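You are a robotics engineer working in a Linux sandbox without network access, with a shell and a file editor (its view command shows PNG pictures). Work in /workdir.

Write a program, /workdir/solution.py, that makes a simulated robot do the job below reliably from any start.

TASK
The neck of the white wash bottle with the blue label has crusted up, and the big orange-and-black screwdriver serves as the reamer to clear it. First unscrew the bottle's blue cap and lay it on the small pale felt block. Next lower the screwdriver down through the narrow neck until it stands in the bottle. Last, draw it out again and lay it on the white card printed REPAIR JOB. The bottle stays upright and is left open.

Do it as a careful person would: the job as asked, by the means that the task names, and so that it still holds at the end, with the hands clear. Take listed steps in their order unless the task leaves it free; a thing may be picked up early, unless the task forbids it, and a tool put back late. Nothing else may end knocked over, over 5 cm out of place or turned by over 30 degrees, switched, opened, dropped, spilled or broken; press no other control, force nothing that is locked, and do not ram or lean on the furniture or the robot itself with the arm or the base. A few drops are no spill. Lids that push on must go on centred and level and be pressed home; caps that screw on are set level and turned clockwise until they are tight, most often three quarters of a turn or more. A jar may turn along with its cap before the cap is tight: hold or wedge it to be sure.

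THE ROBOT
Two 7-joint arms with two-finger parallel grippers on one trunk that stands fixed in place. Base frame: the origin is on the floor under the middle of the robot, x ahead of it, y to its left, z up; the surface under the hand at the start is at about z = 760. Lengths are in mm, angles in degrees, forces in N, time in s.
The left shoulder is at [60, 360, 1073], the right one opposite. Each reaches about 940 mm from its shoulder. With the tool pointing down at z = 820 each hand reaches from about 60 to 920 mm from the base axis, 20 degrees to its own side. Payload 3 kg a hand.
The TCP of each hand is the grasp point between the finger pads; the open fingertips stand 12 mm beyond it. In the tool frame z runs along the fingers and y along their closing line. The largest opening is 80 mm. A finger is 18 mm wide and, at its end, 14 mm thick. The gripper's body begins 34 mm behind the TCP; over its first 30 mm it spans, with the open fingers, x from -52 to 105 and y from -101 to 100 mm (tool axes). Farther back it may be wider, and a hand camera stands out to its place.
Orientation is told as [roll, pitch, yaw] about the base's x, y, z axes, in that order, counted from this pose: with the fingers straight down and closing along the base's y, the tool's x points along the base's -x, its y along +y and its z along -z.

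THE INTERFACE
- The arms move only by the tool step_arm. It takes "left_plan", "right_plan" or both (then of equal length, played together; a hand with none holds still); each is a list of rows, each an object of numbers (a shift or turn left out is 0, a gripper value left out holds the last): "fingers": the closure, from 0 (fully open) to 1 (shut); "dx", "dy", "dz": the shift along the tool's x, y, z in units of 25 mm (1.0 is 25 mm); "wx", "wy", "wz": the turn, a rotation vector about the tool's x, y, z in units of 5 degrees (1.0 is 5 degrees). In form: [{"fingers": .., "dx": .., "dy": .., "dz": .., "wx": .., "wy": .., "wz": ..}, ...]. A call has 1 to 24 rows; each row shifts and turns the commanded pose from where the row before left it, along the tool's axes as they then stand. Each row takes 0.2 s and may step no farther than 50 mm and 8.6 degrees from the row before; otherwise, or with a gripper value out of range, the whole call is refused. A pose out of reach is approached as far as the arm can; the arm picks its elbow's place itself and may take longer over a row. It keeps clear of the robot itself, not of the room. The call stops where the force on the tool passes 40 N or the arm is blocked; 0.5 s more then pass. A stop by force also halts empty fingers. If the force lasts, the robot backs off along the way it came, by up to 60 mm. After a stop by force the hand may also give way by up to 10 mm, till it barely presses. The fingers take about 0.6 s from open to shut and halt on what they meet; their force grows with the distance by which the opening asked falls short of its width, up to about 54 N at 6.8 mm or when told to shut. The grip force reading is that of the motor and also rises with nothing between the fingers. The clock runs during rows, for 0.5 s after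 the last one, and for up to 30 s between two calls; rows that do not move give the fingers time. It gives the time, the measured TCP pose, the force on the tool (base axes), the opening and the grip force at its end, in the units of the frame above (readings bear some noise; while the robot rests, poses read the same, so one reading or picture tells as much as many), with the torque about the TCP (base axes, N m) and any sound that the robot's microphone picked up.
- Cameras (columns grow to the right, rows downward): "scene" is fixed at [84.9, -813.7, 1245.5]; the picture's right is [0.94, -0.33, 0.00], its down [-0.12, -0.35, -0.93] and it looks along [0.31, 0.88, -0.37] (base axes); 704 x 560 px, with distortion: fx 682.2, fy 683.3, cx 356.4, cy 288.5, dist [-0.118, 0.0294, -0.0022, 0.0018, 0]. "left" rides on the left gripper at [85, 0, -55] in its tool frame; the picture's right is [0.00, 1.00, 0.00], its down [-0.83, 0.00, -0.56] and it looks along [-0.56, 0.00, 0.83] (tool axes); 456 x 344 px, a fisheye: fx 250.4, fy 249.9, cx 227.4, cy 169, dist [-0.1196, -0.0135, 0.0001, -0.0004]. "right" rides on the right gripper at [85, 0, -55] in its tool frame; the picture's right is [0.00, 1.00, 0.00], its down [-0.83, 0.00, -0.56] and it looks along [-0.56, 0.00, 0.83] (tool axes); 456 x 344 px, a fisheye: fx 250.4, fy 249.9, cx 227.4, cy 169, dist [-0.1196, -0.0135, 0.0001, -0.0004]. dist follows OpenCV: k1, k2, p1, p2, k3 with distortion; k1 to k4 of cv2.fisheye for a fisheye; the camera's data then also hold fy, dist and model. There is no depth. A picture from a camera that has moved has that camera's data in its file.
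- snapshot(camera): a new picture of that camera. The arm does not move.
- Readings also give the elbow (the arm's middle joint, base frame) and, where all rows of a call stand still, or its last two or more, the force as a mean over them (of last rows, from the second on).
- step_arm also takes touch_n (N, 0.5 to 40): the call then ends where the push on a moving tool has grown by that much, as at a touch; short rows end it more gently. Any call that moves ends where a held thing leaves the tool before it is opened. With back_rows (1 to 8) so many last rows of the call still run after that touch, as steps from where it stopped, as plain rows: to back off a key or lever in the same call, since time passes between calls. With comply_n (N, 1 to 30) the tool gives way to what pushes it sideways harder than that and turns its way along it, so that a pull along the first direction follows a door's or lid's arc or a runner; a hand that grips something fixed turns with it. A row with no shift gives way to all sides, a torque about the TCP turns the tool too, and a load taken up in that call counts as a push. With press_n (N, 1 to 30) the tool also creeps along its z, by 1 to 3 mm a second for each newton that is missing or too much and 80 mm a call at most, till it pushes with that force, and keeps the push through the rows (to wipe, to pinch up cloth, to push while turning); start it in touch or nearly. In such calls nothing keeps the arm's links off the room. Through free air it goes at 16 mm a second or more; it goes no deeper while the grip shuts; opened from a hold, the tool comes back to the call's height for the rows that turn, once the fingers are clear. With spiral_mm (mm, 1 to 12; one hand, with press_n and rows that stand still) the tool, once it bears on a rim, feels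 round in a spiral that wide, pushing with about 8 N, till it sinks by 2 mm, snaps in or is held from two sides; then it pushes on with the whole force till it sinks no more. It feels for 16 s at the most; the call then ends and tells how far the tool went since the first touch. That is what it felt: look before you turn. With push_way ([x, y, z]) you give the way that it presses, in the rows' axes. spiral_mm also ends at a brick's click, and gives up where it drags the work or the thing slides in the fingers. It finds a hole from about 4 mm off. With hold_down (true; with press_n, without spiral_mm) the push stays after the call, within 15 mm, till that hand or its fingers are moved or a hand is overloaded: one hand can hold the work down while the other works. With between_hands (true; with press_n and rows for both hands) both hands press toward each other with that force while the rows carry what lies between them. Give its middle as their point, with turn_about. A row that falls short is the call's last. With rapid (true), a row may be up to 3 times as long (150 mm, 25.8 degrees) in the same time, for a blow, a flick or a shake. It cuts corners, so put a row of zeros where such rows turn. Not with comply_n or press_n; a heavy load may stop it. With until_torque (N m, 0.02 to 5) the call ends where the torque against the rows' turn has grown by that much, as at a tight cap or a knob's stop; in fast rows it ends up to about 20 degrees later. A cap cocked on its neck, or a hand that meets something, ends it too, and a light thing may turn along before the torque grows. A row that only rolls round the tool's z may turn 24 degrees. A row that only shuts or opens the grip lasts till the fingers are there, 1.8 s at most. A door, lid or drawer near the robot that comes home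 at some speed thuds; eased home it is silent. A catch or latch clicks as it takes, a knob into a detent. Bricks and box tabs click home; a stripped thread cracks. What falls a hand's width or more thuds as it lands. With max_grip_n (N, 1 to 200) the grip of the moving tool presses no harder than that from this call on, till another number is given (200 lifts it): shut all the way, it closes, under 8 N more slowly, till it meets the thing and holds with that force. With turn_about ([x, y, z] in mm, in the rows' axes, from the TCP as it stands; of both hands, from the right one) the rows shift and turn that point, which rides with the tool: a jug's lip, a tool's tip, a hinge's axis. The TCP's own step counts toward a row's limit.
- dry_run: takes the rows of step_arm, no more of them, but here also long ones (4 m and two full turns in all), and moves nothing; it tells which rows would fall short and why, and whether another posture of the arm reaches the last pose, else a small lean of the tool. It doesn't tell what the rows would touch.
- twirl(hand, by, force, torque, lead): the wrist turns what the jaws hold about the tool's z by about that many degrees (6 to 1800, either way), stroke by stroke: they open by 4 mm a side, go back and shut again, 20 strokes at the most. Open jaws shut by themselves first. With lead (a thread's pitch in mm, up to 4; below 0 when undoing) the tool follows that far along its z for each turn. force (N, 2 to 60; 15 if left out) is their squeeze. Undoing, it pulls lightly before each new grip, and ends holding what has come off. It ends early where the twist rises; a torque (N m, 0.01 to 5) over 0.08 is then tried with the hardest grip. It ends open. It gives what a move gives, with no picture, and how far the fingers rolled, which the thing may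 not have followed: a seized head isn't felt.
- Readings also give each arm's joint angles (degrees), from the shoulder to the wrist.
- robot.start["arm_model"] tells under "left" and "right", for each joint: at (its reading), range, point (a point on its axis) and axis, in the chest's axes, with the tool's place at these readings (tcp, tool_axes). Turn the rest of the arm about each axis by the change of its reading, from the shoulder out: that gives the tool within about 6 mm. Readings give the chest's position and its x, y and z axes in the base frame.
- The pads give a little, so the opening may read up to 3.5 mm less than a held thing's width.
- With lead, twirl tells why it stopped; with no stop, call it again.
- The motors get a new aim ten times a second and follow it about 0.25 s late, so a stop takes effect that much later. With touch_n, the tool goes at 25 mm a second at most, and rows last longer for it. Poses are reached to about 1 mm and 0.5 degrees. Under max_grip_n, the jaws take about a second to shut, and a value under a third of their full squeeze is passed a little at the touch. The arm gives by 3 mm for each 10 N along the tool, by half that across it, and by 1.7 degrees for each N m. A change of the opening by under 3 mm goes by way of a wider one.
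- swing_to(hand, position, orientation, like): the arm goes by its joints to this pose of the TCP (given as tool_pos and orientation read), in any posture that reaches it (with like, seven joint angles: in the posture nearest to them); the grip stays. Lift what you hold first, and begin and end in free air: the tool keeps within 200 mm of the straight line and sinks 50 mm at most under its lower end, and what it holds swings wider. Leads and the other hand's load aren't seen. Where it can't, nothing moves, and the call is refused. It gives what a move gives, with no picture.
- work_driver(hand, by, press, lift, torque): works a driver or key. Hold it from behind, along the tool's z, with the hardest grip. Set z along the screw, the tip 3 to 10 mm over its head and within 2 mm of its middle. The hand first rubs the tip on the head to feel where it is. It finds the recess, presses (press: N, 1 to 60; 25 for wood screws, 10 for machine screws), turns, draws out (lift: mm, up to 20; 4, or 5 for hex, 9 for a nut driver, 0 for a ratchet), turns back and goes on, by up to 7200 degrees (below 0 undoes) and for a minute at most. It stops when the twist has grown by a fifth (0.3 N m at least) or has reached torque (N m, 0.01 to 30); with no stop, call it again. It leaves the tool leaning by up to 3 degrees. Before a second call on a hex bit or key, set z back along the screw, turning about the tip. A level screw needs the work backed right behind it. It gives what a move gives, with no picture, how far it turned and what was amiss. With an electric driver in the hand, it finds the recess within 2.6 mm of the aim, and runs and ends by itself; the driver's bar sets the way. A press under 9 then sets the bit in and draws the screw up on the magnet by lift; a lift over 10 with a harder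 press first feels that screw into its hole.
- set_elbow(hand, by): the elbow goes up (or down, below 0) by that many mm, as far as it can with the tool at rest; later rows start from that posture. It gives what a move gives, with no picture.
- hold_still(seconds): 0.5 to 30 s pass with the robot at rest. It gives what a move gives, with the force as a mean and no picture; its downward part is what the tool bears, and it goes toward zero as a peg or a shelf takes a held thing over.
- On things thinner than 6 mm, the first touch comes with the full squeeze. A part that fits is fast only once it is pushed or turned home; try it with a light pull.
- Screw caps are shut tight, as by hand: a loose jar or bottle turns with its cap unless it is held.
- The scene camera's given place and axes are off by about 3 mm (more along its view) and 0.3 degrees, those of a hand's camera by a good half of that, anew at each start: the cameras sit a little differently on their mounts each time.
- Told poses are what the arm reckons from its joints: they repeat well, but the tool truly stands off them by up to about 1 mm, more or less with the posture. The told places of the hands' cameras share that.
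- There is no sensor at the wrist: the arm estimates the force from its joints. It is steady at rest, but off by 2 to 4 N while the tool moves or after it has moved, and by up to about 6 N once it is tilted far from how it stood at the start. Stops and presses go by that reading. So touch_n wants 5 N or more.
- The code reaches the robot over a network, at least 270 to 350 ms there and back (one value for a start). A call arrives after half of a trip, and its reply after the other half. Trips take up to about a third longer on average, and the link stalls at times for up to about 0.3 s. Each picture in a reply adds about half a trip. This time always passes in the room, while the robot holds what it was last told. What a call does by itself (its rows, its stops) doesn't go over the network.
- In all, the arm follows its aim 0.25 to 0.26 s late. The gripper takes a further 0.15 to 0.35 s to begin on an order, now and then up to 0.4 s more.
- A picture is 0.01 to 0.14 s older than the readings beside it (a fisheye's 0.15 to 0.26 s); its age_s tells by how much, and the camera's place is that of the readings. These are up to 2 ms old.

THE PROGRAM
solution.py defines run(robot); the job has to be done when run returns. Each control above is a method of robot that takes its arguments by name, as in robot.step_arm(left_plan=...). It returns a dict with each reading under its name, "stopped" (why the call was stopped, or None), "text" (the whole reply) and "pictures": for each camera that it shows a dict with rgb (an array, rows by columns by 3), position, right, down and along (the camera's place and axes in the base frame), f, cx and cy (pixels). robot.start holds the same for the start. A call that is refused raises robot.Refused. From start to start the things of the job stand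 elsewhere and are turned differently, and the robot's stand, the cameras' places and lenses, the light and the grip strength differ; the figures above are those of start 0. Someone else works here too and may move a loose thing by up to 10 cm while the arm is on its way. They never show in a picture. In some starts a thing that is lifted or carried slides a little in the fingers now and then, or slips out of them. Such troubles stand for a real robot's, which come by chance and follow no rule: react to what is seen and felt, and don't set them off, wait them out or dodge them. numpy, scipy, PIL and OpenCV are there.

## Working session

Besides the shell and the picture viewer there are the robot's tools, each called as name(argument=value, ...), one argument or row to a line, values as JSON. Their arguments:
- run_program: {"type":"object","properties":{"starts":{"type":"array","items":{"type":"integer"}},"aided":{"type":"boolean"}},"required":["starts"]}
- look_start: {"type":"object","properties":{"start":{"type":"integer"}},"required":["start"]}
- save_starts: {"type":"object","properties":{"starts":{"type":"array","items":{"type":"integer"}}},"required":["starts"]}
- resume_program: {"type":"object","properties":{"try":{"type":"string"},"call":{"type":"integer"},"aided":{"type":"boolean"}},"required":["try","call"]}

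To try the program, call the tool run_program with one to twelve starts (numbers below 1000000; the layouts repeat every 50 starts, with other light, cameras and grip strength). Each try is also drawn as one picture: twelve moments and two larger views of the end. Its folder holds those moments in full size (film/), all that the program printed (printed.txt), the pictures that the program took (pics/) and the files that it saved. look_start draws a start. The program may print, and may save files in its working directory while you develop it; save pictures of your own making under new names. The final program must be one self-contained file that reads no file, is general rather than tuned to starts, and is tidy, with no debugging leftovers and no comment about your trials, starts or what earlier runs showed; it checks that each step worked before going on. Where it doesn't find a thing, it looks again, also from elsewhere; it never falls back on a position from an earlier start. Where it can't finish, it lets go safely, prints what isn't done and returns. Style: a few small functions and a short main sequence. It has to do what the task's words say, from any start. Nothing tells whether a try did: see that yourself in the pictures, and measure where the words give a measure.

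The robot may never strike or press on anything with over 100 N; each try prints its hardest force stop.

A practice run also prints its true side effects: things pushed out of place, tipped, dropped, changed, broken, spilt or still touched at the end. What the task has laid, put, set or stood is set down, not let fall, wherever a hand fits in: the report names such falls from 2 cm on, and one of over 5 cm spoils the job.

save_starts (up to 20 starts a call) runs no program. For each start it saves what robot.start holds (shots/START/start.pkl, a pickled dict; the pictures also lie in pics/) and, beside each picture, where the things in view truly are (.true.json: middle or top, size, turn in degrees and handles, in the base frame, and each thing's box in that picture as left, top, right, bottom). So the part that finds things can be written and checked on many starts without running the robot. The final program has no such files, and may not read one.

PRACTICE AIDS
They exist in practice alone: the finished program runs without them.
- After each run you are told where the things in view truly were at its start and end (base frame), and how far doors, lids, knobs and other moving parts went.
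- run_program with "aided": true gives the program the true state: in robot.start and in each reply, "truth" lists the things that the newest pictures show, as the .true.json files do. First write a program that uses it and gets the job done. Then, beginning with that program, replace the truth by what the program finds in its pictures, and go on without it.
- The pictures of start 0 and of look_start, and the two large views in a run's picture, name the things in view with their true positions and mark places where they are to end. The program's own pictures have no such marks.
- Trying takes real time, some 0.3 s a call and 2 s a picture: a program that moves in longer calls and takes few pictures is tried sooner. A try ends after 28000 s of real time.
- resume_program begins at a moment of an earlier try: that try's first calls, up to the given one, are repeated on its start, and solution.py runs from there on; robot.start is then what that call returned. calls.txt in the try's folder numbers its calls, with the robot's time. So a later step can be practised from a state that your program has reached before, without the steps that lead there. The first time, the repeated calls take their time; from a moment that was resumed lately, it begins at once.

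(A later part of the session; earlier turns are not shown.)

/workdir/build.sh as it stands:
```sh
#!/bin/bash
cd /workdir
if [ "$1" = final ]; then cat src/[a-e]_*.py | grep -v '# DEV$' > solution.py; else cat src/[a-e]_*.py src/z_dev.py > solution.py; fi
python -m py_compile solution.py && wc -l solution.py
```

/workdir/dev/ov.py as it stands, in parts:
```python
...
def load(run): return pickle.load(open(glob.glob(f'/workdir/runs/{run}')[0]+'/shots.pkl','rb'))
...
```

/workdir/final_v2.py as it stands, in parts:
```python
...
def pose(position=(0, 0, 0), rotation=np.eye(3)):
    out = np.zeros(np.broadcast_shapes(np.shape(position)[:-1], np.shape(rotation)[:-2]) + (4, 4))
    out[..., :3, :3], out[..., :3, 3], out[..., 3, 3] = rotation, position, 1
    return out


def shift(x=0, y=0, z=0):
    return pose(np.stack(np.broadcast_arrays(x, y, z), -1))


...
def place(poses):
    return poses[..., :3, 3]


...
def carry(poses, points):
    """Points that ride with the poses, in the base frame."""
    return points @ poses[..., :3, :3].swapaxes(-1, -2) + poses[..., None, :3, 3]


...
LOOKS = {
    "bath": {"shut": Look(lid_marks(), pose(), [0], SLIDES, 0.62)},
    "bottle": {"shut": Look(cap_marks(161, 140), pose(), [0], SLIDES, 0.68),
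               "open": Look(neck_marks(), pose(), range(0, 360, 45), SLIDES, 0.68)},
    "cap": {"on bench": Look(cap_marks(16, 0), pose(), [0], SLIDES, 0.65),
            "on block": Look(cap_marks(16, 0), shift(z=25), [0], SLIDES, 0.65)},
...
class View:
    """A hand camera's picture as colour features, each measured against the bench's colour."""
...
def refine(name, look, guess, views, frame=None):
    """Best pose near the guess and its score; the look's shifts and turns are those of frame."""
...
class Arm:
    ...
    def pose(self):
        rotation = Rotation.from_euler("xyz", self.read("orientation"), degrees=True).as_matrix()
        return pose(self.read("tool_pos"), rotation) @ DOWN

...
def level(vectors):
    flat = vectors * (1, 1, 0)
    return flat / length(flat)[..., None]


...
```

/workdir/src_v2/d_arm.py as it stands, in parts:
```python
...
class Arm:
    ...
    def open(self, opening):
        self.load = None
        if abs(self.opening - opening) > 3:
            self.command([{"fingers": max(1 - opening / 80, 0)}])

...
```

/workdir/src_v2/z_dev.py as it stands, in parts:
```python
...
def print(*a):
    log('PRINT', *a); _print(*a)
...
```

View /workdir/dev/o_a.png

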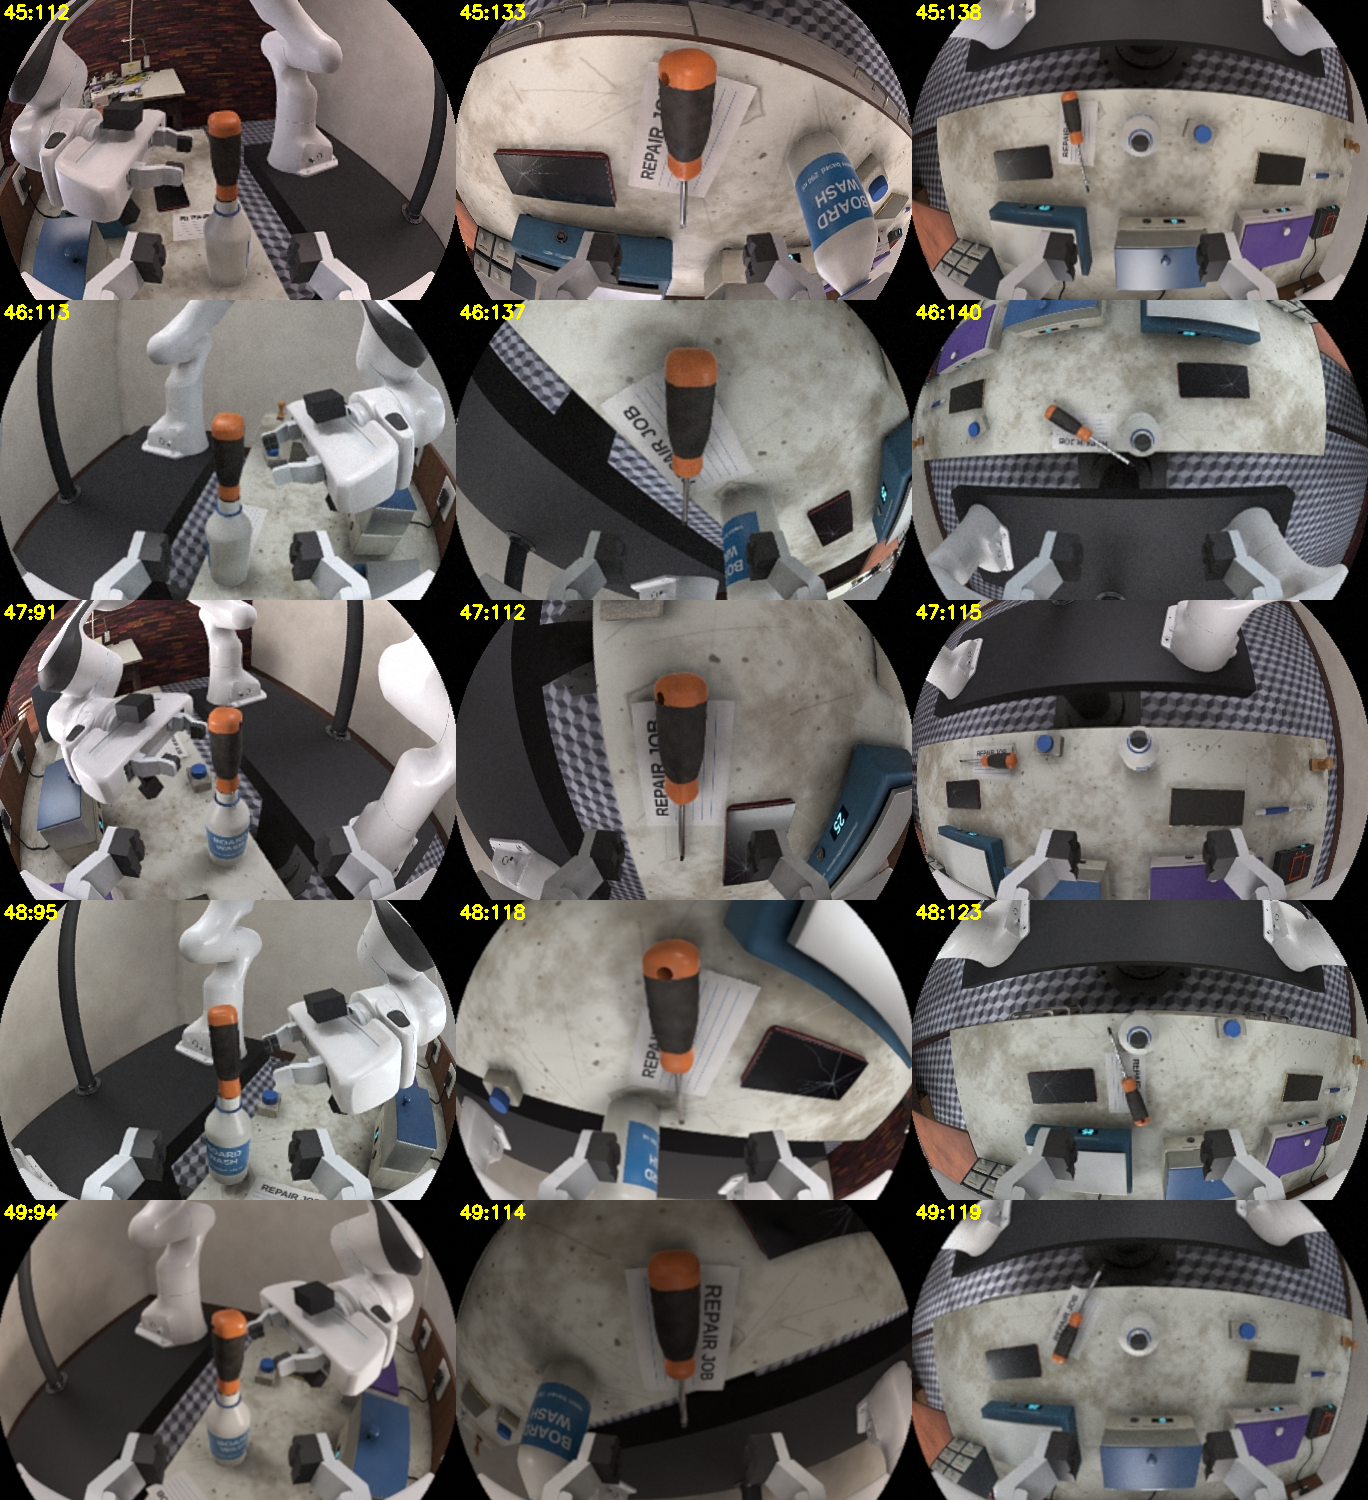

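View /workdir/dev/o_b.png

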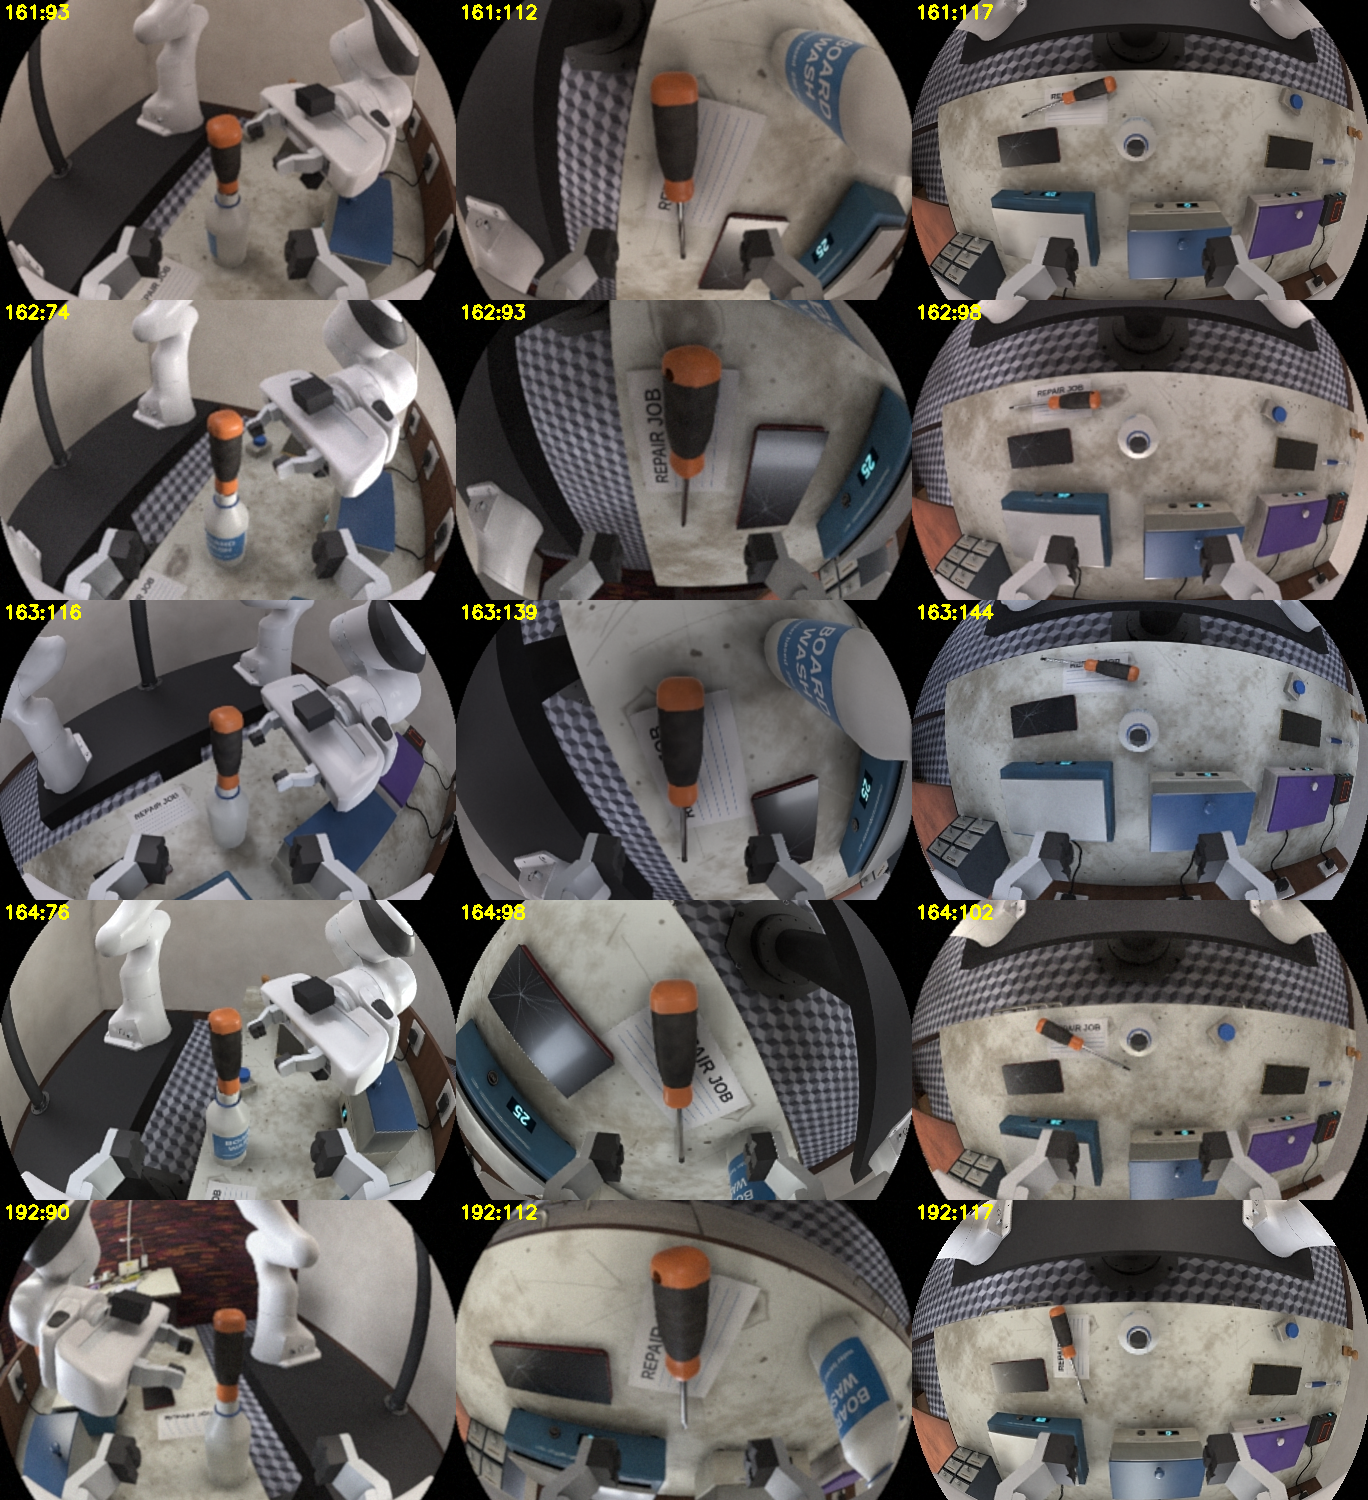

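```bash
cd /workdir && for r in $(ls runs | cut -d_ -f1 | sort -u); do n=$(ls -d runs/${r}_* | wc -l); s=$(grep -l "slipped" runs/${r}_*/printed.txt 2>/dev/null | sed 's/.*start//; s/\/.*//' | tr '\n' ' '); t=$(grep -l "did not come to rest" runs/${r}_*/printed.txt 2>/dev/null | sed 's/.*start//; s/\/.*//' | tr '\n' ' '); echo "$r n=$n slips: $s | rest: $t"; done; for s in 48 161 163; do echo == $s; awk '{printf "%s:%s:%s ", $1,$2,substr($4,1,5)}' runs/036_start$s/calls.txt | cut -c700-2600; echo; done
```

```text
002 n=1 slips:  | rest: 
004 n=1 slips:  | rest: 
005 n=1 slips:  | rest: 
006 n=1 slips:  | rest: 
007 n=1 slips:  | rest: 
008 n=12 slips:  | rest: 
009 n=2 slips:  | rest: 
010 n=2 slips:  | rest: 
011 n=2 slips:  | rest: 13 
012 n=6 slips:  | rest: 
013 n=10 slips: 102  | rest: 76 82 
014 n=6 slips:  | rest: 
015 n=12 slips: 72 73 77  | rest: 72 
016 n=2 slips:  | rest: 
017 n=2 slips:  | rest: 
018 n=12 slips: 104  | rest: 71 
019 n=1 slips:  | rest: 
020 n=1 slips:  | rest: 
021 n=12 slips: 109 116  | rest: 
022 n=1 slips:  | rest: 
023 n=12 slips: 119 125  | rest: 
024 n=1 slips:  | rest: 
025 n=2 slips:  | rest: 
026 n=1 slips:  | rest: 
027 n=1 slips:  | rest: 
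028 n=12 slips: 134 151  | rest: 134 151 
029 n=4 slips:  | rest: 
030 n=10 slips:  | rest: 
031 n=3 slips: 126 42  | rest: 126 
032 n=1 slips:  | rest: 
033 n=1 slips:  | rest: 
034 n=6 slips: 110 120  | rest: 
035 n=1 slips: 42  | rest: 
036 n=10 slips: 161 46 48  | rest: 163 
== 48
ep_ 51:133.6:step_ 52:136.4:swing 53:139.0:swing 54:141.6:swing 55:144.1:swing 56:144.5:snaps 57:146.8:step_ 58:147.1:snaps 59:148.7:step_ 60:152.7:step_ 61:154.7:step_ 62:156.9:step_ 63:158.5:step_ 64:159.6:step_ 65:162.8:swing 66:165.3:swing 67:168.0:swing 68:170.2:swing 69:170.5:snaps 70:175.4:step_ 71:177.8:swing 72:178.1:snaps 73:180.4:step_ 74:180.7:snaps 75:182.4:step_ 76:186.4:step_ 77:188.1:step_ 78:190.4:step_ 79:192.7:swing 80:194.7:swing 81:196.6:swing 82:199.2:swing 83:200.4:step_ 84:200.8:snaps 85:201.4:snaps 86:202.7:step_ 87:203.1:snaps 88:203.7:snaps 89:205.0:step_ 90:210.7:step_ 91:213.0:step_ 92:214.4:step_ 93:215.7:step_ 94:217.5:hold_ 95:217.9:snaps 96:221.8:step_ 97:224.5:swing 98:226.9:swing 99:229.2:swing 100:231.5:swing 101:231.8:snaps 102:234.1:step_ 103:234.4:snaps 104:236.4:step_ 105:239.8:step_ 106:241.8:step_ 107:243.6:step_ 108:246.1:swing 109:248.4:swing 110:250.7:swing 111:252.1:swing 112:252.4:snaps 113:254.6:step_ 114:258.4:step_ 115:260.9:step_ 116:262.1:step_ 117:263.8:step_ 118:264.1:snaps 119:267.0:step_ 120:269.6:swing 121:272.1:swing 122:274.4:swing 123:274.8:snaps 124:279.8:swing 

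== 161
1:124.7:snaps 52:129.6:step_ 53:131.1:step_ 54:133.6:swing 55:136.2:swing 56:138.7:swing 57:141.0:swing 58:141.3:snaps 59:143.4:step_ 60:143.8:snaps 61:145.4:step_ 62:149.6:step_ 63:151.7:step_ 64:153.9:step_ 65:155.6:step_ 66:156.9:step_ 67:159.3:swing 68:161.2:swing 69:161.5:snaps 70:167.1:swing 71:169.1:swing 72:169.4:snaps 73:171.5:step_ 74:171.9:snaps 75:173.4:step_ 76:177.5:step_ 77:179.6:step_ 78:181.8:step_ 79:184.1:swing 80:187.2:swing 81:189.9:swing 82:191.1:step_ 83:191.5:snaps 84:192.1:snaps 85:193.4:step_ 86:193.7:snaps 87:194.3:snaps 88:200.2:step_ 89:202.1:step_ 90:203.5:step_ 91:204.7:step_ 92:206.6:hold_ 93:206.9:snaps 94:211.5:step_ 95:214.3:swing 96:217.0:swing 97:218.4:swing 98:218.7:snaps 99:221.2:step_ 100:221.5:snaps 101:223.5:step_ 102:226.8:step_ 103:228.4:step_ 104:230.4:step_ 105:233.6:swing 106:233.9:snaps 107:236.1:step_ 108:239.9:step_ 109:242.4:step_ 110:243.8:step_ 111:245.5:step_ 112:245.8:snaps 113:248.7:step_ 114:250.8:swing 115:252.8:swing 116:255.0:swing 117:255.3:snaps 118:260.0:swing 

== 163
wing 52:113.5:swing 53:113.8:snaps 54:115.9:step_ 55:119.5:step_ 56:121.5:step_ 57:122.7:step_ 58:124.2:step_ 59:124.5:snaps 60:128.9:step_ 61:130.4:step_ 62:132.9:swing 63:135.4:swing 64:137.9:swing 65:139.9:swing 66:140.2:snaps 67:142.5:step_ 68:142.8:snaps 69:144.4:step_ 70:148.7:step_ 71:150.7:step_ 72:152.9:step_ 73:155.9:swing 74:158.2:swing 75:160.4:swing 76:163.4:swing 77:164.6:step_ 78:165.0:snaps 79:165.6:snaps 80:166.9:step_ 81:167.3:snaps 82:168.0:snaps 83:169.3:step_ 84:172.2:step_ 85:174.2:step_ 86:176.2:step_ 87:178.9:swing 88:179.2:snaps 89:182.6:swing 90:185.3:swing 91:186.6:step_ 92:186.9:snaps 93:187.6:snaps 94:188.9:step_ 95:189.3:snaps 96:189.9:snaps 97:193.1:step_ 98:194.5:step_ 99:195.8:step_ 100:198.3:swing 101:198.6:snaps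 102:202.2:swing 103:205.1:swing 104:206.3:step_ 105:206.7:snaps 106:207.4:snaps 107:208.7:step_ 108:209.0:snaps 109:209.7:snaps 110:211.0:step_ 111:216.6:step_ 112:220.0:step_ 113:221.4:step_ 114:222.7:step_ 115:224.5:hold_ 116:224.9:snaps 117:229.0:step_ 118:231.5:swing 119:234.2:swing 120:234.5:snaps 121:237.3:step_ 122:237.7:snaps 123:241.9:step_ 124:243.3:step_ 125:245.2:step_ 126:248.1:swing 127:250.1:swing 128:252.5:swing 129:252.9:snaps 130:257.6:swing 131:260.9:swing 132:263.0:swing 133:265.1:swing 134:265.5:snaps 135:267.6:step_ 136:271.9:step_ 137:273.4:step_ 138:275.3:step_ 139:275.6:snaps 140:278.4:step_ 141:280.8:swing 142:283.2:swing 143:286.3:swing 144:286.7:snaps 145:292.7:swing 
```

```bash
cd /workdir && cat > dev/pk.py <<'E'
import sys,glob,cv2,numpy as np
d=glob.glob(f'/workdir/runs/{sys.argv[1]}')[0]
calls=[l.split() for l in open(d+'/calls.txt')]; calls=[(int(c[0]),c[3]) for c in calls if len(c)>3 and c[0].isdigit()]
snaps=[n for n,k in calls if k=='snapshot']
files=dict(zip(snaps,[f for f in sorted(glob.glob(d+'/pics/*.png')) if '/000_' not in f]))
ims=[]
for n in map(int,sys.argv[2:]):
    im=cv2.imread(files[n])[:320]; cv2.putText(im,str(n),(3,18),0,.6,(0,255,255),2); ims.append(im)
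while len(ims)%3: ims.append(0*ims[0])
cv2.imwrite('/workdir/dev/o.png',np.vstack([np.hstack(ims[i:i+3]) for i in range(0,len(ims),3)]))
E
python dev/pk.py 036_start163 78 81 82 92 95 96 105 108 109
```

```text
(no output)
```

View /workdir/dev/o.png

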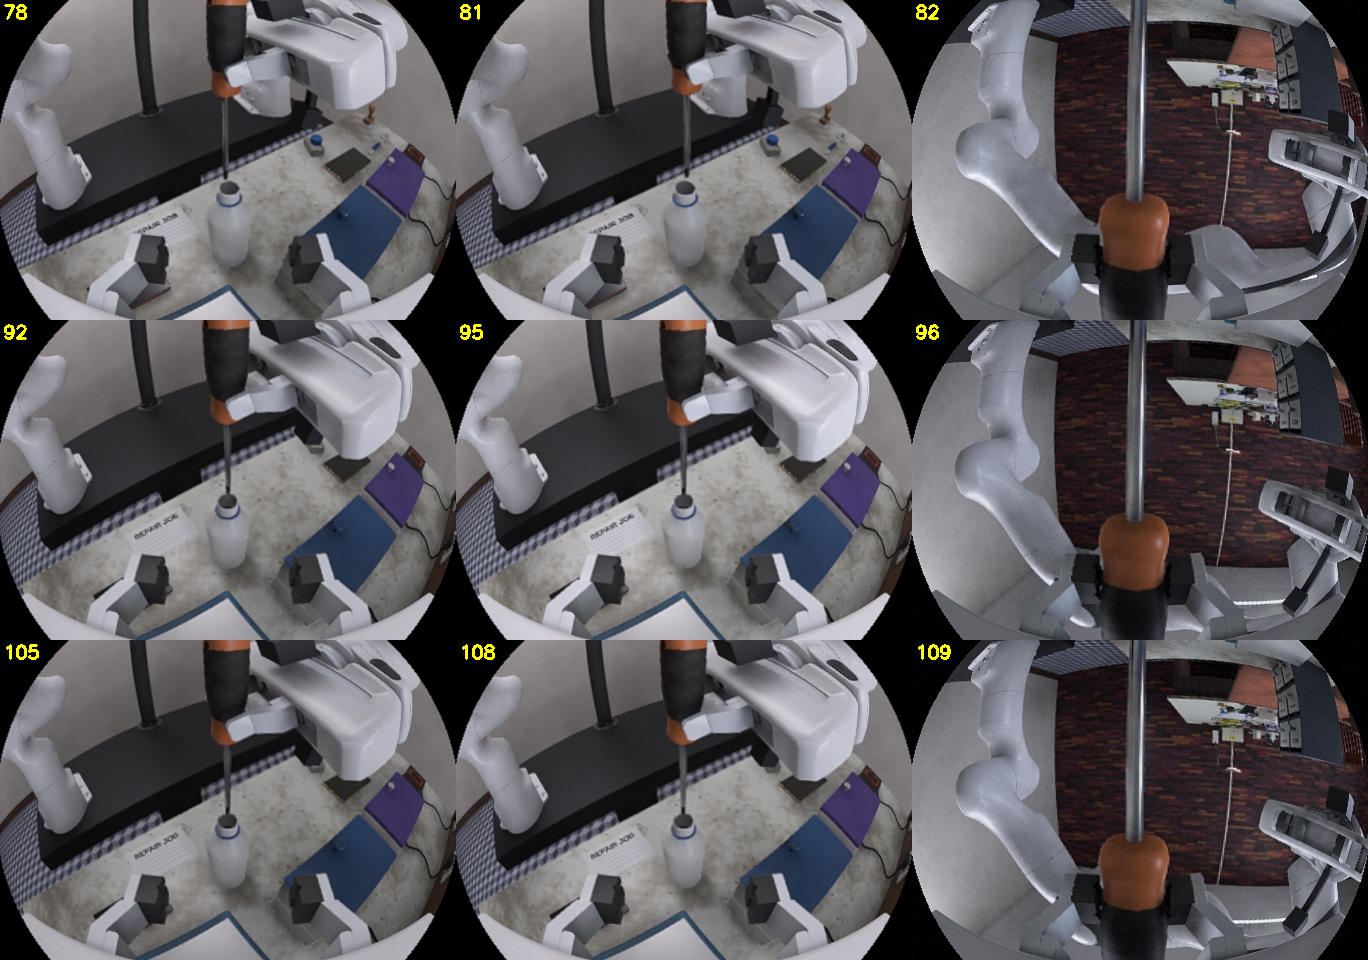

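```bash
cd /workdir && ./build.sh
```

```text
1372 solution.py
```

run_program(
  starts=[163],
  aided=true,
)

```text
start 163: the program ran to its end; ended at 262 s after 131 calls; force stops 0; side effects: none; picture: runs/037_start163/film.png
truly, at the start (base frame, mm): board wash bottle middle [436.0, -87.0, 839.0], turned -104.0 degrees; felt polishing block middle [326.0, 261.0, 772.0], turned -27.0 degrees; cross screwdriver middle [357.0, 160.0, 775.0], turned -163.0 degrees; wash bottle top [436.0, -87.0, 764.0], turned -104.0 degrees; index card middle [335.0, -170.0, 761.0], turned 90.0 degrees; mics drawer middle [727.0, -493.0, 944.0], slid to 0.0 (shut 0.0, open 95.0); blue screen heater middle [580.0, -250.0, 800.0], turned 90.0 degrees; ultrasonic bath lid middle [579.0, 20.0, 883.0], turned to -0.0 degrees (shut 0.0, open 105.0); screen heater key middle [504.0, -280.0, 788.0], slid to -0.0 (shut 0.0, open 2.0); blue screen heater plug middle [823.0, -250.0, 860.0], turned -90.0 degrees; blue bottle cap middle [436.0, -87.0, 913.0], turned -104.0 degrees; cameras drawer middle [727.0, -493.0, 866.0], slid to 0.0 (shut 0.0, open 95.0); blue screen heater cord middle [749.0, -241.0, 775.0]; ports drawer middle [727.0, -576.0, 944.0], slid to 0.0 (shut 0.0, open 95.0); grey spares cabinet middle [732.0, -535.0, 880.0], turned 90.0 degrees; curing box lid middle [580.0, 290.0, 836.0], turned to -0.0 degrees (shut 0.0, open 105.0)
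truly, at the end (base frame, mm): board wash bottle middle [436.0, -86.0, 839.0], turned -104.0 degrees; felt polishing block middle [326.0, 261.0, 772.0], turned -27.0 degrees; cross screwdriver middle [330.0, -188.0, 778.0], turned -104.0 degrees; wash bottle top [436.0, -86.0, 764.0], turned -104.0 degrees; index card middle [335.0, -170.0, 761.0], turned 90.0 degrees; mics drawer middle [727.0, -493.0, 944.0], slid to 0.0 (shut 0.0, open 95.0); ports drawer middle [727.0, -576.0, 944.0], slid to 0.0 (shut 0.0, open 95.0)
truly, parts that move: mics drawer slides from 0 (shut) to 95 (open) mm: 0 at the start, 0 to 0 on the way, 0 at the end; ultrasonic bath lid turns from 0 (shut) to 105 (open) degrees: -0 at the start, -0 to -0 on the way, -0 at the end; screen heater key slides from 0 (shut) to 2 (open) mm: -0 at the start, -0 to -0 on the way, -0 at the end; cameras drawer slides from 0 (shut) to 95 (open) mm: 0 at the start, 0 to 0 on the way, 0 at the end; ports drawer slides from 0 (shut) to 95 (open) mm: 0 at the start, 0 to 0 on the way, 0 at the end; curing box lid turns from 0 (shut) to 105 (open) degrees: -0 at the start, -0 to -0 on the way, -0 at the end; curing box key slides from 0 (shut) to 2 (open) mm: -0 at the start, -0 to -0 on the way, -0 at the end; ultrasonic bath key slides from 0 (shut) to 2 (open) mm: -0 at the start, -0 to -0 on the way, -0 at the end
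While trying to stand the screwdriver in the bottle: the driver did not come to rest where it should.
Done.
```

```bash
cd /workdir && cp final_v2.py solution.py && cut -c1-210 runs/037_start163/log.txt | grep -v -E "^ *[0-9.]+ (swing|look)" | awk '/done open_bottle/{f=1} f' | awk '/done stand_driver/{print; exit} {print}'
```

```text
 11.3 done open_bottle 121.40
 13.6 enter L cost 4.95 [386.4 167.0 776.5 | 25 -162 3] gap 10.43 links 72.95 [3 18 23 151 9 25 34]
 13.6 slide R [326 258 970] miss 0.43 0.49 [20 44 60 93 -41 67 -182] F [0 0 0] 
 13.9 recognise driver 2.21 lying [357.2 157.1 773.0 | 13 -92 13] 1
 13.9    err [0.2, -2.9, 0.0]
 14.0 slide L [386 166 856] miss 1.37 0.28 [4 3 24 152 16 39 31] F [0 1 -1] 
 14.2 recognise driver 2.17 lying [356.5 156.8 773.0 | 13 -92 12] 1
 14.2    err [-0.5, -3.2, 0.0]
 14.3 slide L [386 165 856] miss 1.07 0.60 [3 2 24 152 17 39 30] F [-0 0 -1] 
 14.3 slide L [386 165 776] miss 0.92 0.14 [6 18 21 151 10 25 32] F [-1 -1 0] 
 14.3 grip left 29.30
 14.3 slide L [386 165 966] miss 0.69 0.17 [4 -15 22 148 19 59 30] F [-1 -1 -1] 
 14.9 enter L cost 2.24 [438.5 -86.6 947.7 | 96 73 -68] gap 27.58 links 72.93 [8 19 29 128 91 55 -144]
 14.9 enter R cost 6.76 [569.6 -180.6 1037.3 | -30 -94 -26] gap 75.11 links 72.39 [-7 41 12 82 44 124 43]
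 15.0 slide L [439 -87 1070] miss 0.95 0.32 [15 3 21 129 88 61 -128] F [-0 -1 -0] 
 15.1 recognise bottle 2.35 open [439.1 -87.0 760.0 | 0 0 0] 1
 15.1    err [3.1, -1.0, 0.0]
 15.1 gauge L [434.8 -87.5 1037.1 | 143 109 -0] 0.57 hold [30.0 -2.7 11.8 | 0 71 0] was [28.4 0.0 11.8 | 0 71 0]
 15.1    true {'centre': [438.0, -87.0, 1042.0], 'size': [204.0, 34.0, 31.0], 'yaw': 71.0, 'tilt': 87, 'foot_top_z': [939.0, 1144.0], 'handles': [[437.0, -90.0, 1098.0]]}
 15.1 slide L [442 -87 1071] miss 0.53 0.31 [15 4 21 128 87 62 -128] F [-1 -1 -1] 
 15.2 recognise bottle 2.36 open [439.1 -86.9 760.0 | 0 0 0] 1
 15.2    err [3.1, -0.9, 0.0]
 15.3 gauge L [439.5 -86.9 1039.1 | -140 -114 0] 0.56 hold [30.4 -2.6 11.7 | -2 71 -3] was [30.0 -2.7 11.8 | 0 71 -0]
 15.3    true {'centre': [443.0, -86.0, 1043.0], 'size': [204.0, 34.0, 31.0], 'yaw': 70.0, 'tilt': 87, 'foot_top_z': [941.0, 1146.0], 'handles': [[441.0, -90.0, 1100.0]]}
 15.3 slide L [442 -87 956] miss 76.79 0.33 [15 8 21 129 89 60 -133] F [-1 -2 -3] stopped in row 10 (left hand): the force on the tool changed by as much as was asked; the commanded pose now lies on the row's l
 15.3 lower left True 82.78
 15.3 PRINT While trying to stand the screwdriver in the bottle: the driver did not come to rest where it should.
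 15.3 slide L [442 -87 1072] miss 0.91 0.52 [15 3 21 128 87 60 -128] F [0 -4 -2] 
 15.3 slide L [439 -87 1113] miss 1.17 0.32 [15 -1 20 128 86 63 -123] F [1 -1 -2] 
 15.8 enter R cost 9.64 [515.6 -151.1 1192.5 | -49 -135 -17] gap 44.89 links 73.10 [3 2 9 100 30 102 52]
 16.1 recognise bottle 1.42 open [439.2 -86.4 760.0 | 0 0 0] 1
 16.1    err [3.2, -0.4, 0.0]
 16.7 enter L cost 1.11 [441.7 -86.1 949.6 | 96 73 -68] gap 23.95 links 72.94 [14 18 23 128 91 57 -143]
 16.8 enter R cost 7.25 [561.2 -172.0 1064.4 | -33 -103 -24] gap 55.99 links 72.65 [-5 32 11 86 41 119 43]
 16.8 slide L [442 -86 1072] miss 0.57 0.10 [15 4 21 128 88 61 -128] F [0 -1 -1] 
 16.9 recognise bottle 2.21 open [439.0 -86.6 760.0 | 0 0 0] 1
 16.9    err [3.0, -0.6, 0.0]
 17.0 gauge L [439.3 -86.9 1039.6 | -143 -108 -0] 0.54 hold [30.2 -2.4 11.6 | 1 71 1] was [30.4 -2.6 11.7 | 0 71 -0]
 17.0    true {'centre': [442.0, -86.0, 1044.0], 'size': [204.0, 34.0, 31.0], 'yaw': 70.0, 'tilt': 86, 'foot_top_z': [941.0, 1147.0], 'handles': [[441.0, -90.0, 1101.0]]}
 17.0 slide L [442 -86 1071] miss 0.53 0.34 [15 4 21 128 88 61 -128] F [1 -1 -2] 
 17.1 recognise bottle 2.20 open [438.9 -86.6 760.0 | 0 0 0] 1
 17.1    err [2.9, -0.6, 0.0]
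 17.2 gauge L [439.1 -86.6 1039.1 | -145 -106 -1] 0.54 hold [29.7 -2.4 12.1 | 2 71 2] was [30.2 -2.4 11.6 | 0 71 -0]
 17.2    true {'centre': [442.0, -86.0, 1043.0], 'size': [204.0, 34.0, 31.0], 'yaw': 70.0, 'tilt': 86, 'foot_top_z': [940.0, 1146.0], 'handles': [[441.0, -90.0, 1100.0]]}
 17.2 slide L [442 -85 1071] miss 0.67 0.33 [15 4 21 128 88 62 -128] F [0 -2 -2] 
 17.2 slide L [442 -85 955] miss 1.53 0.17 [16 18 20 128 92 58 -143] F [1 -3 -2] 
 17.2 slide L [442 -85 936] miss 9.38 0.19 [16 19 20 128 92 58 -144] F [-0 -2 -0] stopped in row 11 (left hand): the force on the tool changed by as much as was asked; the commanded pose now lies on the row's l
 17.2 lower left True -3.62
 17.2 slide L [455 -37 949] miss 0.49 0.42 [12 16 18 131 88 62 -144] F [-1 -4 -1] 
 17.5 recognise driver 1.81 standing [444.7 -89.0 917.0 | 166 -69 -1] 1
 17.5    WRONG driver [436.0 -86.0 917.0 | -0 -174 -5] standing {'name': 'cross screwdriver', 'centre': [443.0, -85.0, 918.0], 'size': [204.0, 34.0, 31.0], 'yaw': 75.0, 'tilt': 87, 'foot_top_z': [815.0, 1021.0]
 17.5 done stand_driver 199.00
```

```bash
cd /workdir && cat > dev/gy.py <<'E'
import sys,glob,pickle,numpy as np
sys.path.insert(0,'/workdir')
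import final_v2 as S
from scipy.spatial.transform import Rotation
rows=[]
for f in sorted(glob.glob('runs/0[1-3]*/shots.pkl')):
    run=f.split('/')[1]
    if int(run[:3])<18: continue
    try: K=pickle.load(open(f,'rb'))
    except Exception as e: continue
    for i,k in enumerate(K):
        for a in k['asked']:
            if a[0]=='gauge' and 'driver' in k['truth']:
                cam=k['cam']; r=k['now']
                T=S.pose(np.array(r[cam+'_tool_pos']),Rotation.from_euler('xyz',r[cam+'_orientation'],degrees=True).as_matrix())@S.DOWN
                t=k['truth']['driver']; Ti=np.linalg.inv(T)
                c=S.carry(Ti,np.array([t['centre'],t['handles'][0]]))
                H=Ti@a[2]
                along=np.linalg.inv(H)[2,3]
                g,o,tip,h=S.carry(H,np.array([[0,0,along],[0,0,0],[0,0,102],[0,0,-57]]))
                b=k['true_all'].get('bottle'); be=S.place(k['things']['bottle'])[:2]-np.array(b['centre'][:2])
                bey=T[:2,1]@be
                bez=S.level(T[:3,2])[:2]@be
                rows.append((run,i,cam,along,g[1],o[1],tip[1],h[1],c[0,1],c[1,1],bey,bez))
import collections
last={}
for r in rows: last[r[0]]=r
A=np.array([r[3:] for r in last.values()])
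print(len(A))
along,g,o,tip,h,cy,hy,bey,bez=A.T
print('grip shift y: std %.2f max %.2f'%(g.std(),abs(g).max()))
print('true centre y std %.2f, handle y std %.2f'%(cy.std(),hy.std()))
for name,k in (('as is',0),('half',.5),('zeroed',1)):
    print(name,'origin err %.2f handle err %.2f'%(np.sqrt(np.mean((o-k*g-cy)**2)),np.sqrt(np.mean((h-k*g-hy)**2))))
print('nominal: origin %.2f handle %.2f'%(np.sqrt(np.mean(cy**2)),np.sqrt(np.mean(hy**2))))
ttip=cy+(cy-hy)*102/57
for name,e in (('as is',tip),('zeroed',tip-g),('nominal',0*tip)):
    print(name,'tip err rms %.2f'%np.sqrt(np.mean((e-ttip)**2)),' est tip std %.2f'%e.std())
print('bottle err y rms %.2f max %.2f, z rms %.2f'%(np.sqrt(np.mean(bey**2)),abs(bey).max(),np.sqrt(np.mean(bez**2))))
for r in sorted(last.values(),key=lambda r:-abs(r[4]))[:14]: print(r[:3],np.round(r[3:],1))
E
python dev/gy.py
```

```text
54
grip shift y: std 1.65 max 4.74
true centre y std 2.27, handle y std 0.64
as is origin err 1.53 handle err 1.72
half origin err 1.06 handle err 0.93
zeroed origin err 1.17 handle err 0.46
nominal: origin 2.50 handle 0.64
as is tip err rms 2.76  est tip std 5.81
zeroed tip err rms 3.13  est tip std 6.21
nominal tip err rms 6.80  est tip std 0.00
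bottle err y rms 1.39 max 3.06, z rms 1.50
('031_start126', 29, 'left') [-45.8   4.7   1.9  -4.3   5.4  -3.    0.5  -0.9  -2.6]
('025_start118', 16, 'right') [-31.1  -3.7  -4.4  -6.7  -3.1  -3.7   0.6   1.4   0.1]
('027_start126', 9, 'left') [-47.   -3.3  -1.7   1.8  -3.7  -0.1  -0.1  -0.2   0.1]
('023_start121', 22, 'left') [-61.5   3.3  -0.3  -6.1   3.   -0.9   0.3  -1.4   0.6]
('028_start152', 17, 'left') [-84.5  -3.1   1.7   7.5  -1.6   2.9   1.   -2.7   4.8]
('018_start100', 17, 'left') [-47.5  -3.   -0.1   6.2  -3.6   1.4  -0.8  -0.3  -0.9]
('021_start102', 20, 'left') [-51.2  -2.9  -2.6  -2.   -3.    0.5  -0.2   1.9   0.4]
('028_start133', 24, 'left') [-53.7  -2.6  -0.7   2.8  -2.7   1.4   0.3   0.3   0.1]
('023_start120', 17, 'right') [-51.5  -2.5  -1.7   0.   -2.6  -0.4  -0.3  -0.1  -1.6]
('021_start112', 17, 'left') [-54.3  -2.5  -1.7  -0.1  -2.6   0.9  -0.6   1.3  -0.5]
('023_start122', 23, 'left') [-51.7   2.4   2.8   3.6   2.4   2.3  -0.7  -1.6  -1.2]
('037_start163', 23, 'left') [-32.   -2.3  -2.4  -2.6  -2.3   0.3   0.6   3.1  -0.1]
('028_start150', 17, 'left') [-49.6  -2.2  -0.6   2.6  -2.4  -0.1   0.    0.2  -0.4]
('023_start123', 18, 'right') [-51.3   2.1   1.9   1.4   2.1  -0.8  -0.2   1.2  -0.7]
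```

```bash
cd /workdir && for r in 018_start71 028_start134 028_start151 031_start126; do echo == $r; grep -B12 "did not come to rest" runs/$r/log.txt | grep -E "gauge|lower|PRINT|err|true" | cut -c1-200; done; echo; grep -h " lower " runs/02[1-8]*/log.txt runs/031*/log.txt | awk '{print $4, int($5/5)*5}' | sort | uniq -c
```

```text
== 018_start71
 22.0 gauge L [421.7 -4.2 1038.5 | 162 71 4] 0.47 hold [60.0 1.0 8.0 | -5 82 1] was [59.3 0.0 10.4 | 0 81 0]
 22.0    true {'centre': [424.0, -2.0, 1041.0], 'size': [204.0, 34.0, 31.0], 'yaw': 37.0, 'tilt': 85, 'foot_top_z': [938.0, 1144.0], 'handles': [[420.0, -5.0, 1097.0]]}
 22.1    err [-2.2, 2.2, 0.0]
 22.2 gauge L [421.4 -6.3 1038.3 | 161 71 2] 0.48 hold [61.1 3.4 7.9 | -10 82 2] was [60.0 1.0 8.0 | -5 82 1]
 22.2    true {'centre': [422.0, -3.0, 1041.0], 'size': [204.0, 34.0, 31.0], 'yaw': 87.0, 'tilt': 87, 'foot_top_z': [937.0, 1144.0], 'handles': [[422.0, -8.0, 1097.0]]}
 22.2 lower left True 83.78
 22.2 PRINT While trying to stand the screwdriver in the bottle: the driver did not come to rest where it should.
== 028_start134
 33.7    err [1.6, -0.7, 0.0]
 33.7 lower right True 32.48
 33.7 PRINT While trying to draw the screwdriver out and lay it on the card: the driver did not come to rest where it should.
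== 028_start151
 31.4 gauge R [394.7 60.5 1037.7 | -177 25 3] 0.47 hold [47.2 -0.2 21.7 | 1 69 0] was [47.3 0.0 18.3 | 0 71 0]
 31.4    true {'centre': [397.0, 60.0, 1041.0], 'size': [204.0, 34.0, 31.0], 'yaw': 122.0, 'tilt': 91, 'foot_top_z': [938.0, 1143.0], 'handles': [[397.0, 59.0, 1097.0]]}
 31.5    err [-0.3, -0.7, 0.0]
 31.6 gauge R [397.4 59.5 1038.4 | -177 31 -3] 0.48 hold [48.1 -0.4 20.6 | 4 70 4] was [47.2 -0.2 21.7 | 0 69 -0]
 31.6    true {'centre': [397.0, 59.0, 1042.0], 'size': [204.0, 34.0, 31.0], 'yaw': -26.0, 'tilt': 88, 'foot_top_z': [940.0, 1145.0], 'handles': [[396.0, 60.0, 1099.0]]}
 31.6 lower right True 98.96
 31.6 PRINT While trying to stand the screwdriver in the bottle: the driver did not come to rest where it should.
== 031_start126
 34.7 gauge L [490.8 -86.7 1038.9 | 140 108 -11] 0.52 hold [46.4 1.0 19.6 | 2 64 -2] was [47.3 0.0 18.3 | 0 71 0]
 34.7    true {'centre': [487.0, -85.0, 1039.0], 'size': [204.0, 34.0, 31.0], 'yaw': -140.0, 'tilt': 88, 'foot_top_z': [936.0, 1143.0], 'handles': [[491.0, -82.0, 1095.0]]}
 34.8    err [-1.6, -0.7, 0.0]
 34.8 gauge L [492.2 -87.3 1038.5 | 141 111 -1] 0.49 hold [46.7 1.5 20.3 | 1 63 -3] was [46.4 1.0 19.6 | 2 64 -2]
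 34.8    true {'centre': [488.0, -86.0, 1039.0], 'size': [204.0, 34.0, 31.0], 'yaw': 86.0, 'tilt': 89, 'foot_top_z': [936.0, 1142.0], 'handles': [[488.0, -89.0, 1095.0]]}
 34.9 lower left True 96.14
 34.9 PRINT While trying to stand the screwdriver in the bottle: the driver did not come to rest where it should.

    118 True 0
      1 True 30
      4 True 5
      2 True 95
```

```bash
cd /workdir && cat > dev/gy2.py <<'E'
import sys,glob,pickle,numpy as np
sys.path.insert(0,'/workdir')
import final_v2 as S
from scipy.spatial.transform import Rotation
from multiprocessing import Pool
def work(f):
    try: K=pickle.load(open(f,'rb'))
    except Exception: return []
    out=[]
    for i,k in enumerate(K):
        for a in k['asked']:
            if a[0]=='gauge' and 'driver' in k['truth'] and k['loads'][k['cam']]:
                cam=k['cam']; r=k['now']
                T=S.pose(np.array(r[cam+'_tool_pos']),Rotation.from_euler('xyz',r[cam+'_orientation'],degrees=True).as_matrix())@S.DOWN
                t=k['truth']['driver']; Ti=np.linalg.inv(T)
                c=S.carry(Ti,np.array([t['centre'],t['handles'][0]]))
                views=[S.View(K[j]['pic'],k['things']['bath']) for j in (i-1,i)]
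                hold=k['loads'][cam][1].copy()
                al=np.linalg.inv(hold)[2,3]
                hold=S.shift(y=-S.carry(hold,np.array([[0,0,al]]))[0,1])@hold
                res=[]
                for sy in (1.5,0.7,0.0):
                    look=S.LOOKS['driver']['lying']._replace(spread=(6,sy,4,2.5,7,4))
                    for rep in range(2):
                        H=Ti@S.refine('driver',look,T@hold,views,T)[0]
                        along=np.linalg.inv(H)[2,3]
                        res.append(S.carry(H,np.array([[0,0,along],[0,0,0],[0,0,102]]))[:,1])
                out.append((f.split('/')[1],i,al,c[0,1],c[1,1],np.array(res)))
    return out
fs=[f for f in sorted(glob.glob('runs/0[1-3]*/shots.pkl')) if int(f.split('/')[1][:3])>=18]
with Pool(4) as p: R=sum(p.map(work,fs),[])
pickle.dump(R,open('dev/gy2.pkl','wb'))
al=np.array([r[2] for r in R]); cy=np.array([r[3] for r in R]); hy=np.array([r[4] for r in R]); E=np.array([r[5] for r in R])
ttip=cy+(cy-hy)*102/57
print(len(R))
for j,sy in enumerate((1.5,.7,0)):
    for k in (0,.5,1):
        e=E[:,2*j:2*j+2]; err=abs(e[...,2]-k*e[...,0]-ttip[:,None]); eo=abs(e[...,1]-k*e[...,0]-cy[:,None])
        print('spread',sy,'zero',k,'tip med %.2f p90 %.2f max %.1f rms %.2f | origin rms %.2f'%(np.median(err),np.percentile(err,90),err.max(),np.sqrt((err**2).mean()),np.sqrt((eo**2).mean())),' repeat %.2f'%np.std(e[:,0,2]-e[:,1,2]))
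E
time python dev/gy2.py
```

```text
118
spread 1.5 zero 0 tip med 1.98 p90 5.02 max 11.3 rms 3.21 | origin rms 1.69  repeat 1.44
spread 1.5 zero 0.5 tip med 2.00 p90 5.26 max 10.1 rms 3.20 | origin rms 1.23  repeat 1.44
spread 1.5 zero 1 tip med 1.89 p90 5.74 max 11.1 rms 3.39 | origin rms 1.22  repeat 1.44
spread 0.7 zero 0 tip med 2.02 p90 4.84 max 17.7 rms 3.28 | origin rms 1.67  repeat 1.03
spread 0.7 zero 0.5 tip med 1.91 p90 4.44 max 17.0 rms 3.21 | origin rms 1.25  repeat 1.03
spread 0.7 zero 1 tip med 1.77 p90 4.99 max 16.2 rms 3.32 | origin rms 1.19  repeat 1.03
spread 0 zero 0 tip med 2.16 p90 5.38 max 19.9 rms 3.83 | origin rms 1.47  repeat 0.60
spread 0 zero 0.5 tip med 2.13 p90 5.52 max 19.9 rms 3.78 | origin rms 1.35  repeat 0.60
spread 0 zero 1 tip med 2.08 p90 5.54 max 20.0 rms 3.75 | origin rms 1.31  repeat 0.60
real	0m17.820s
user	0m33.701s
sys	0m0.783s
```

```bash
cd /workdir && md5sum solution.py final_v2.py
```

```text
e3e8f4c6e9727a1a89a6069d0b7eacb6  solution.py
e3e8f4c6e9727a1a89a6069d0b7eacb6  final_v2.py
```

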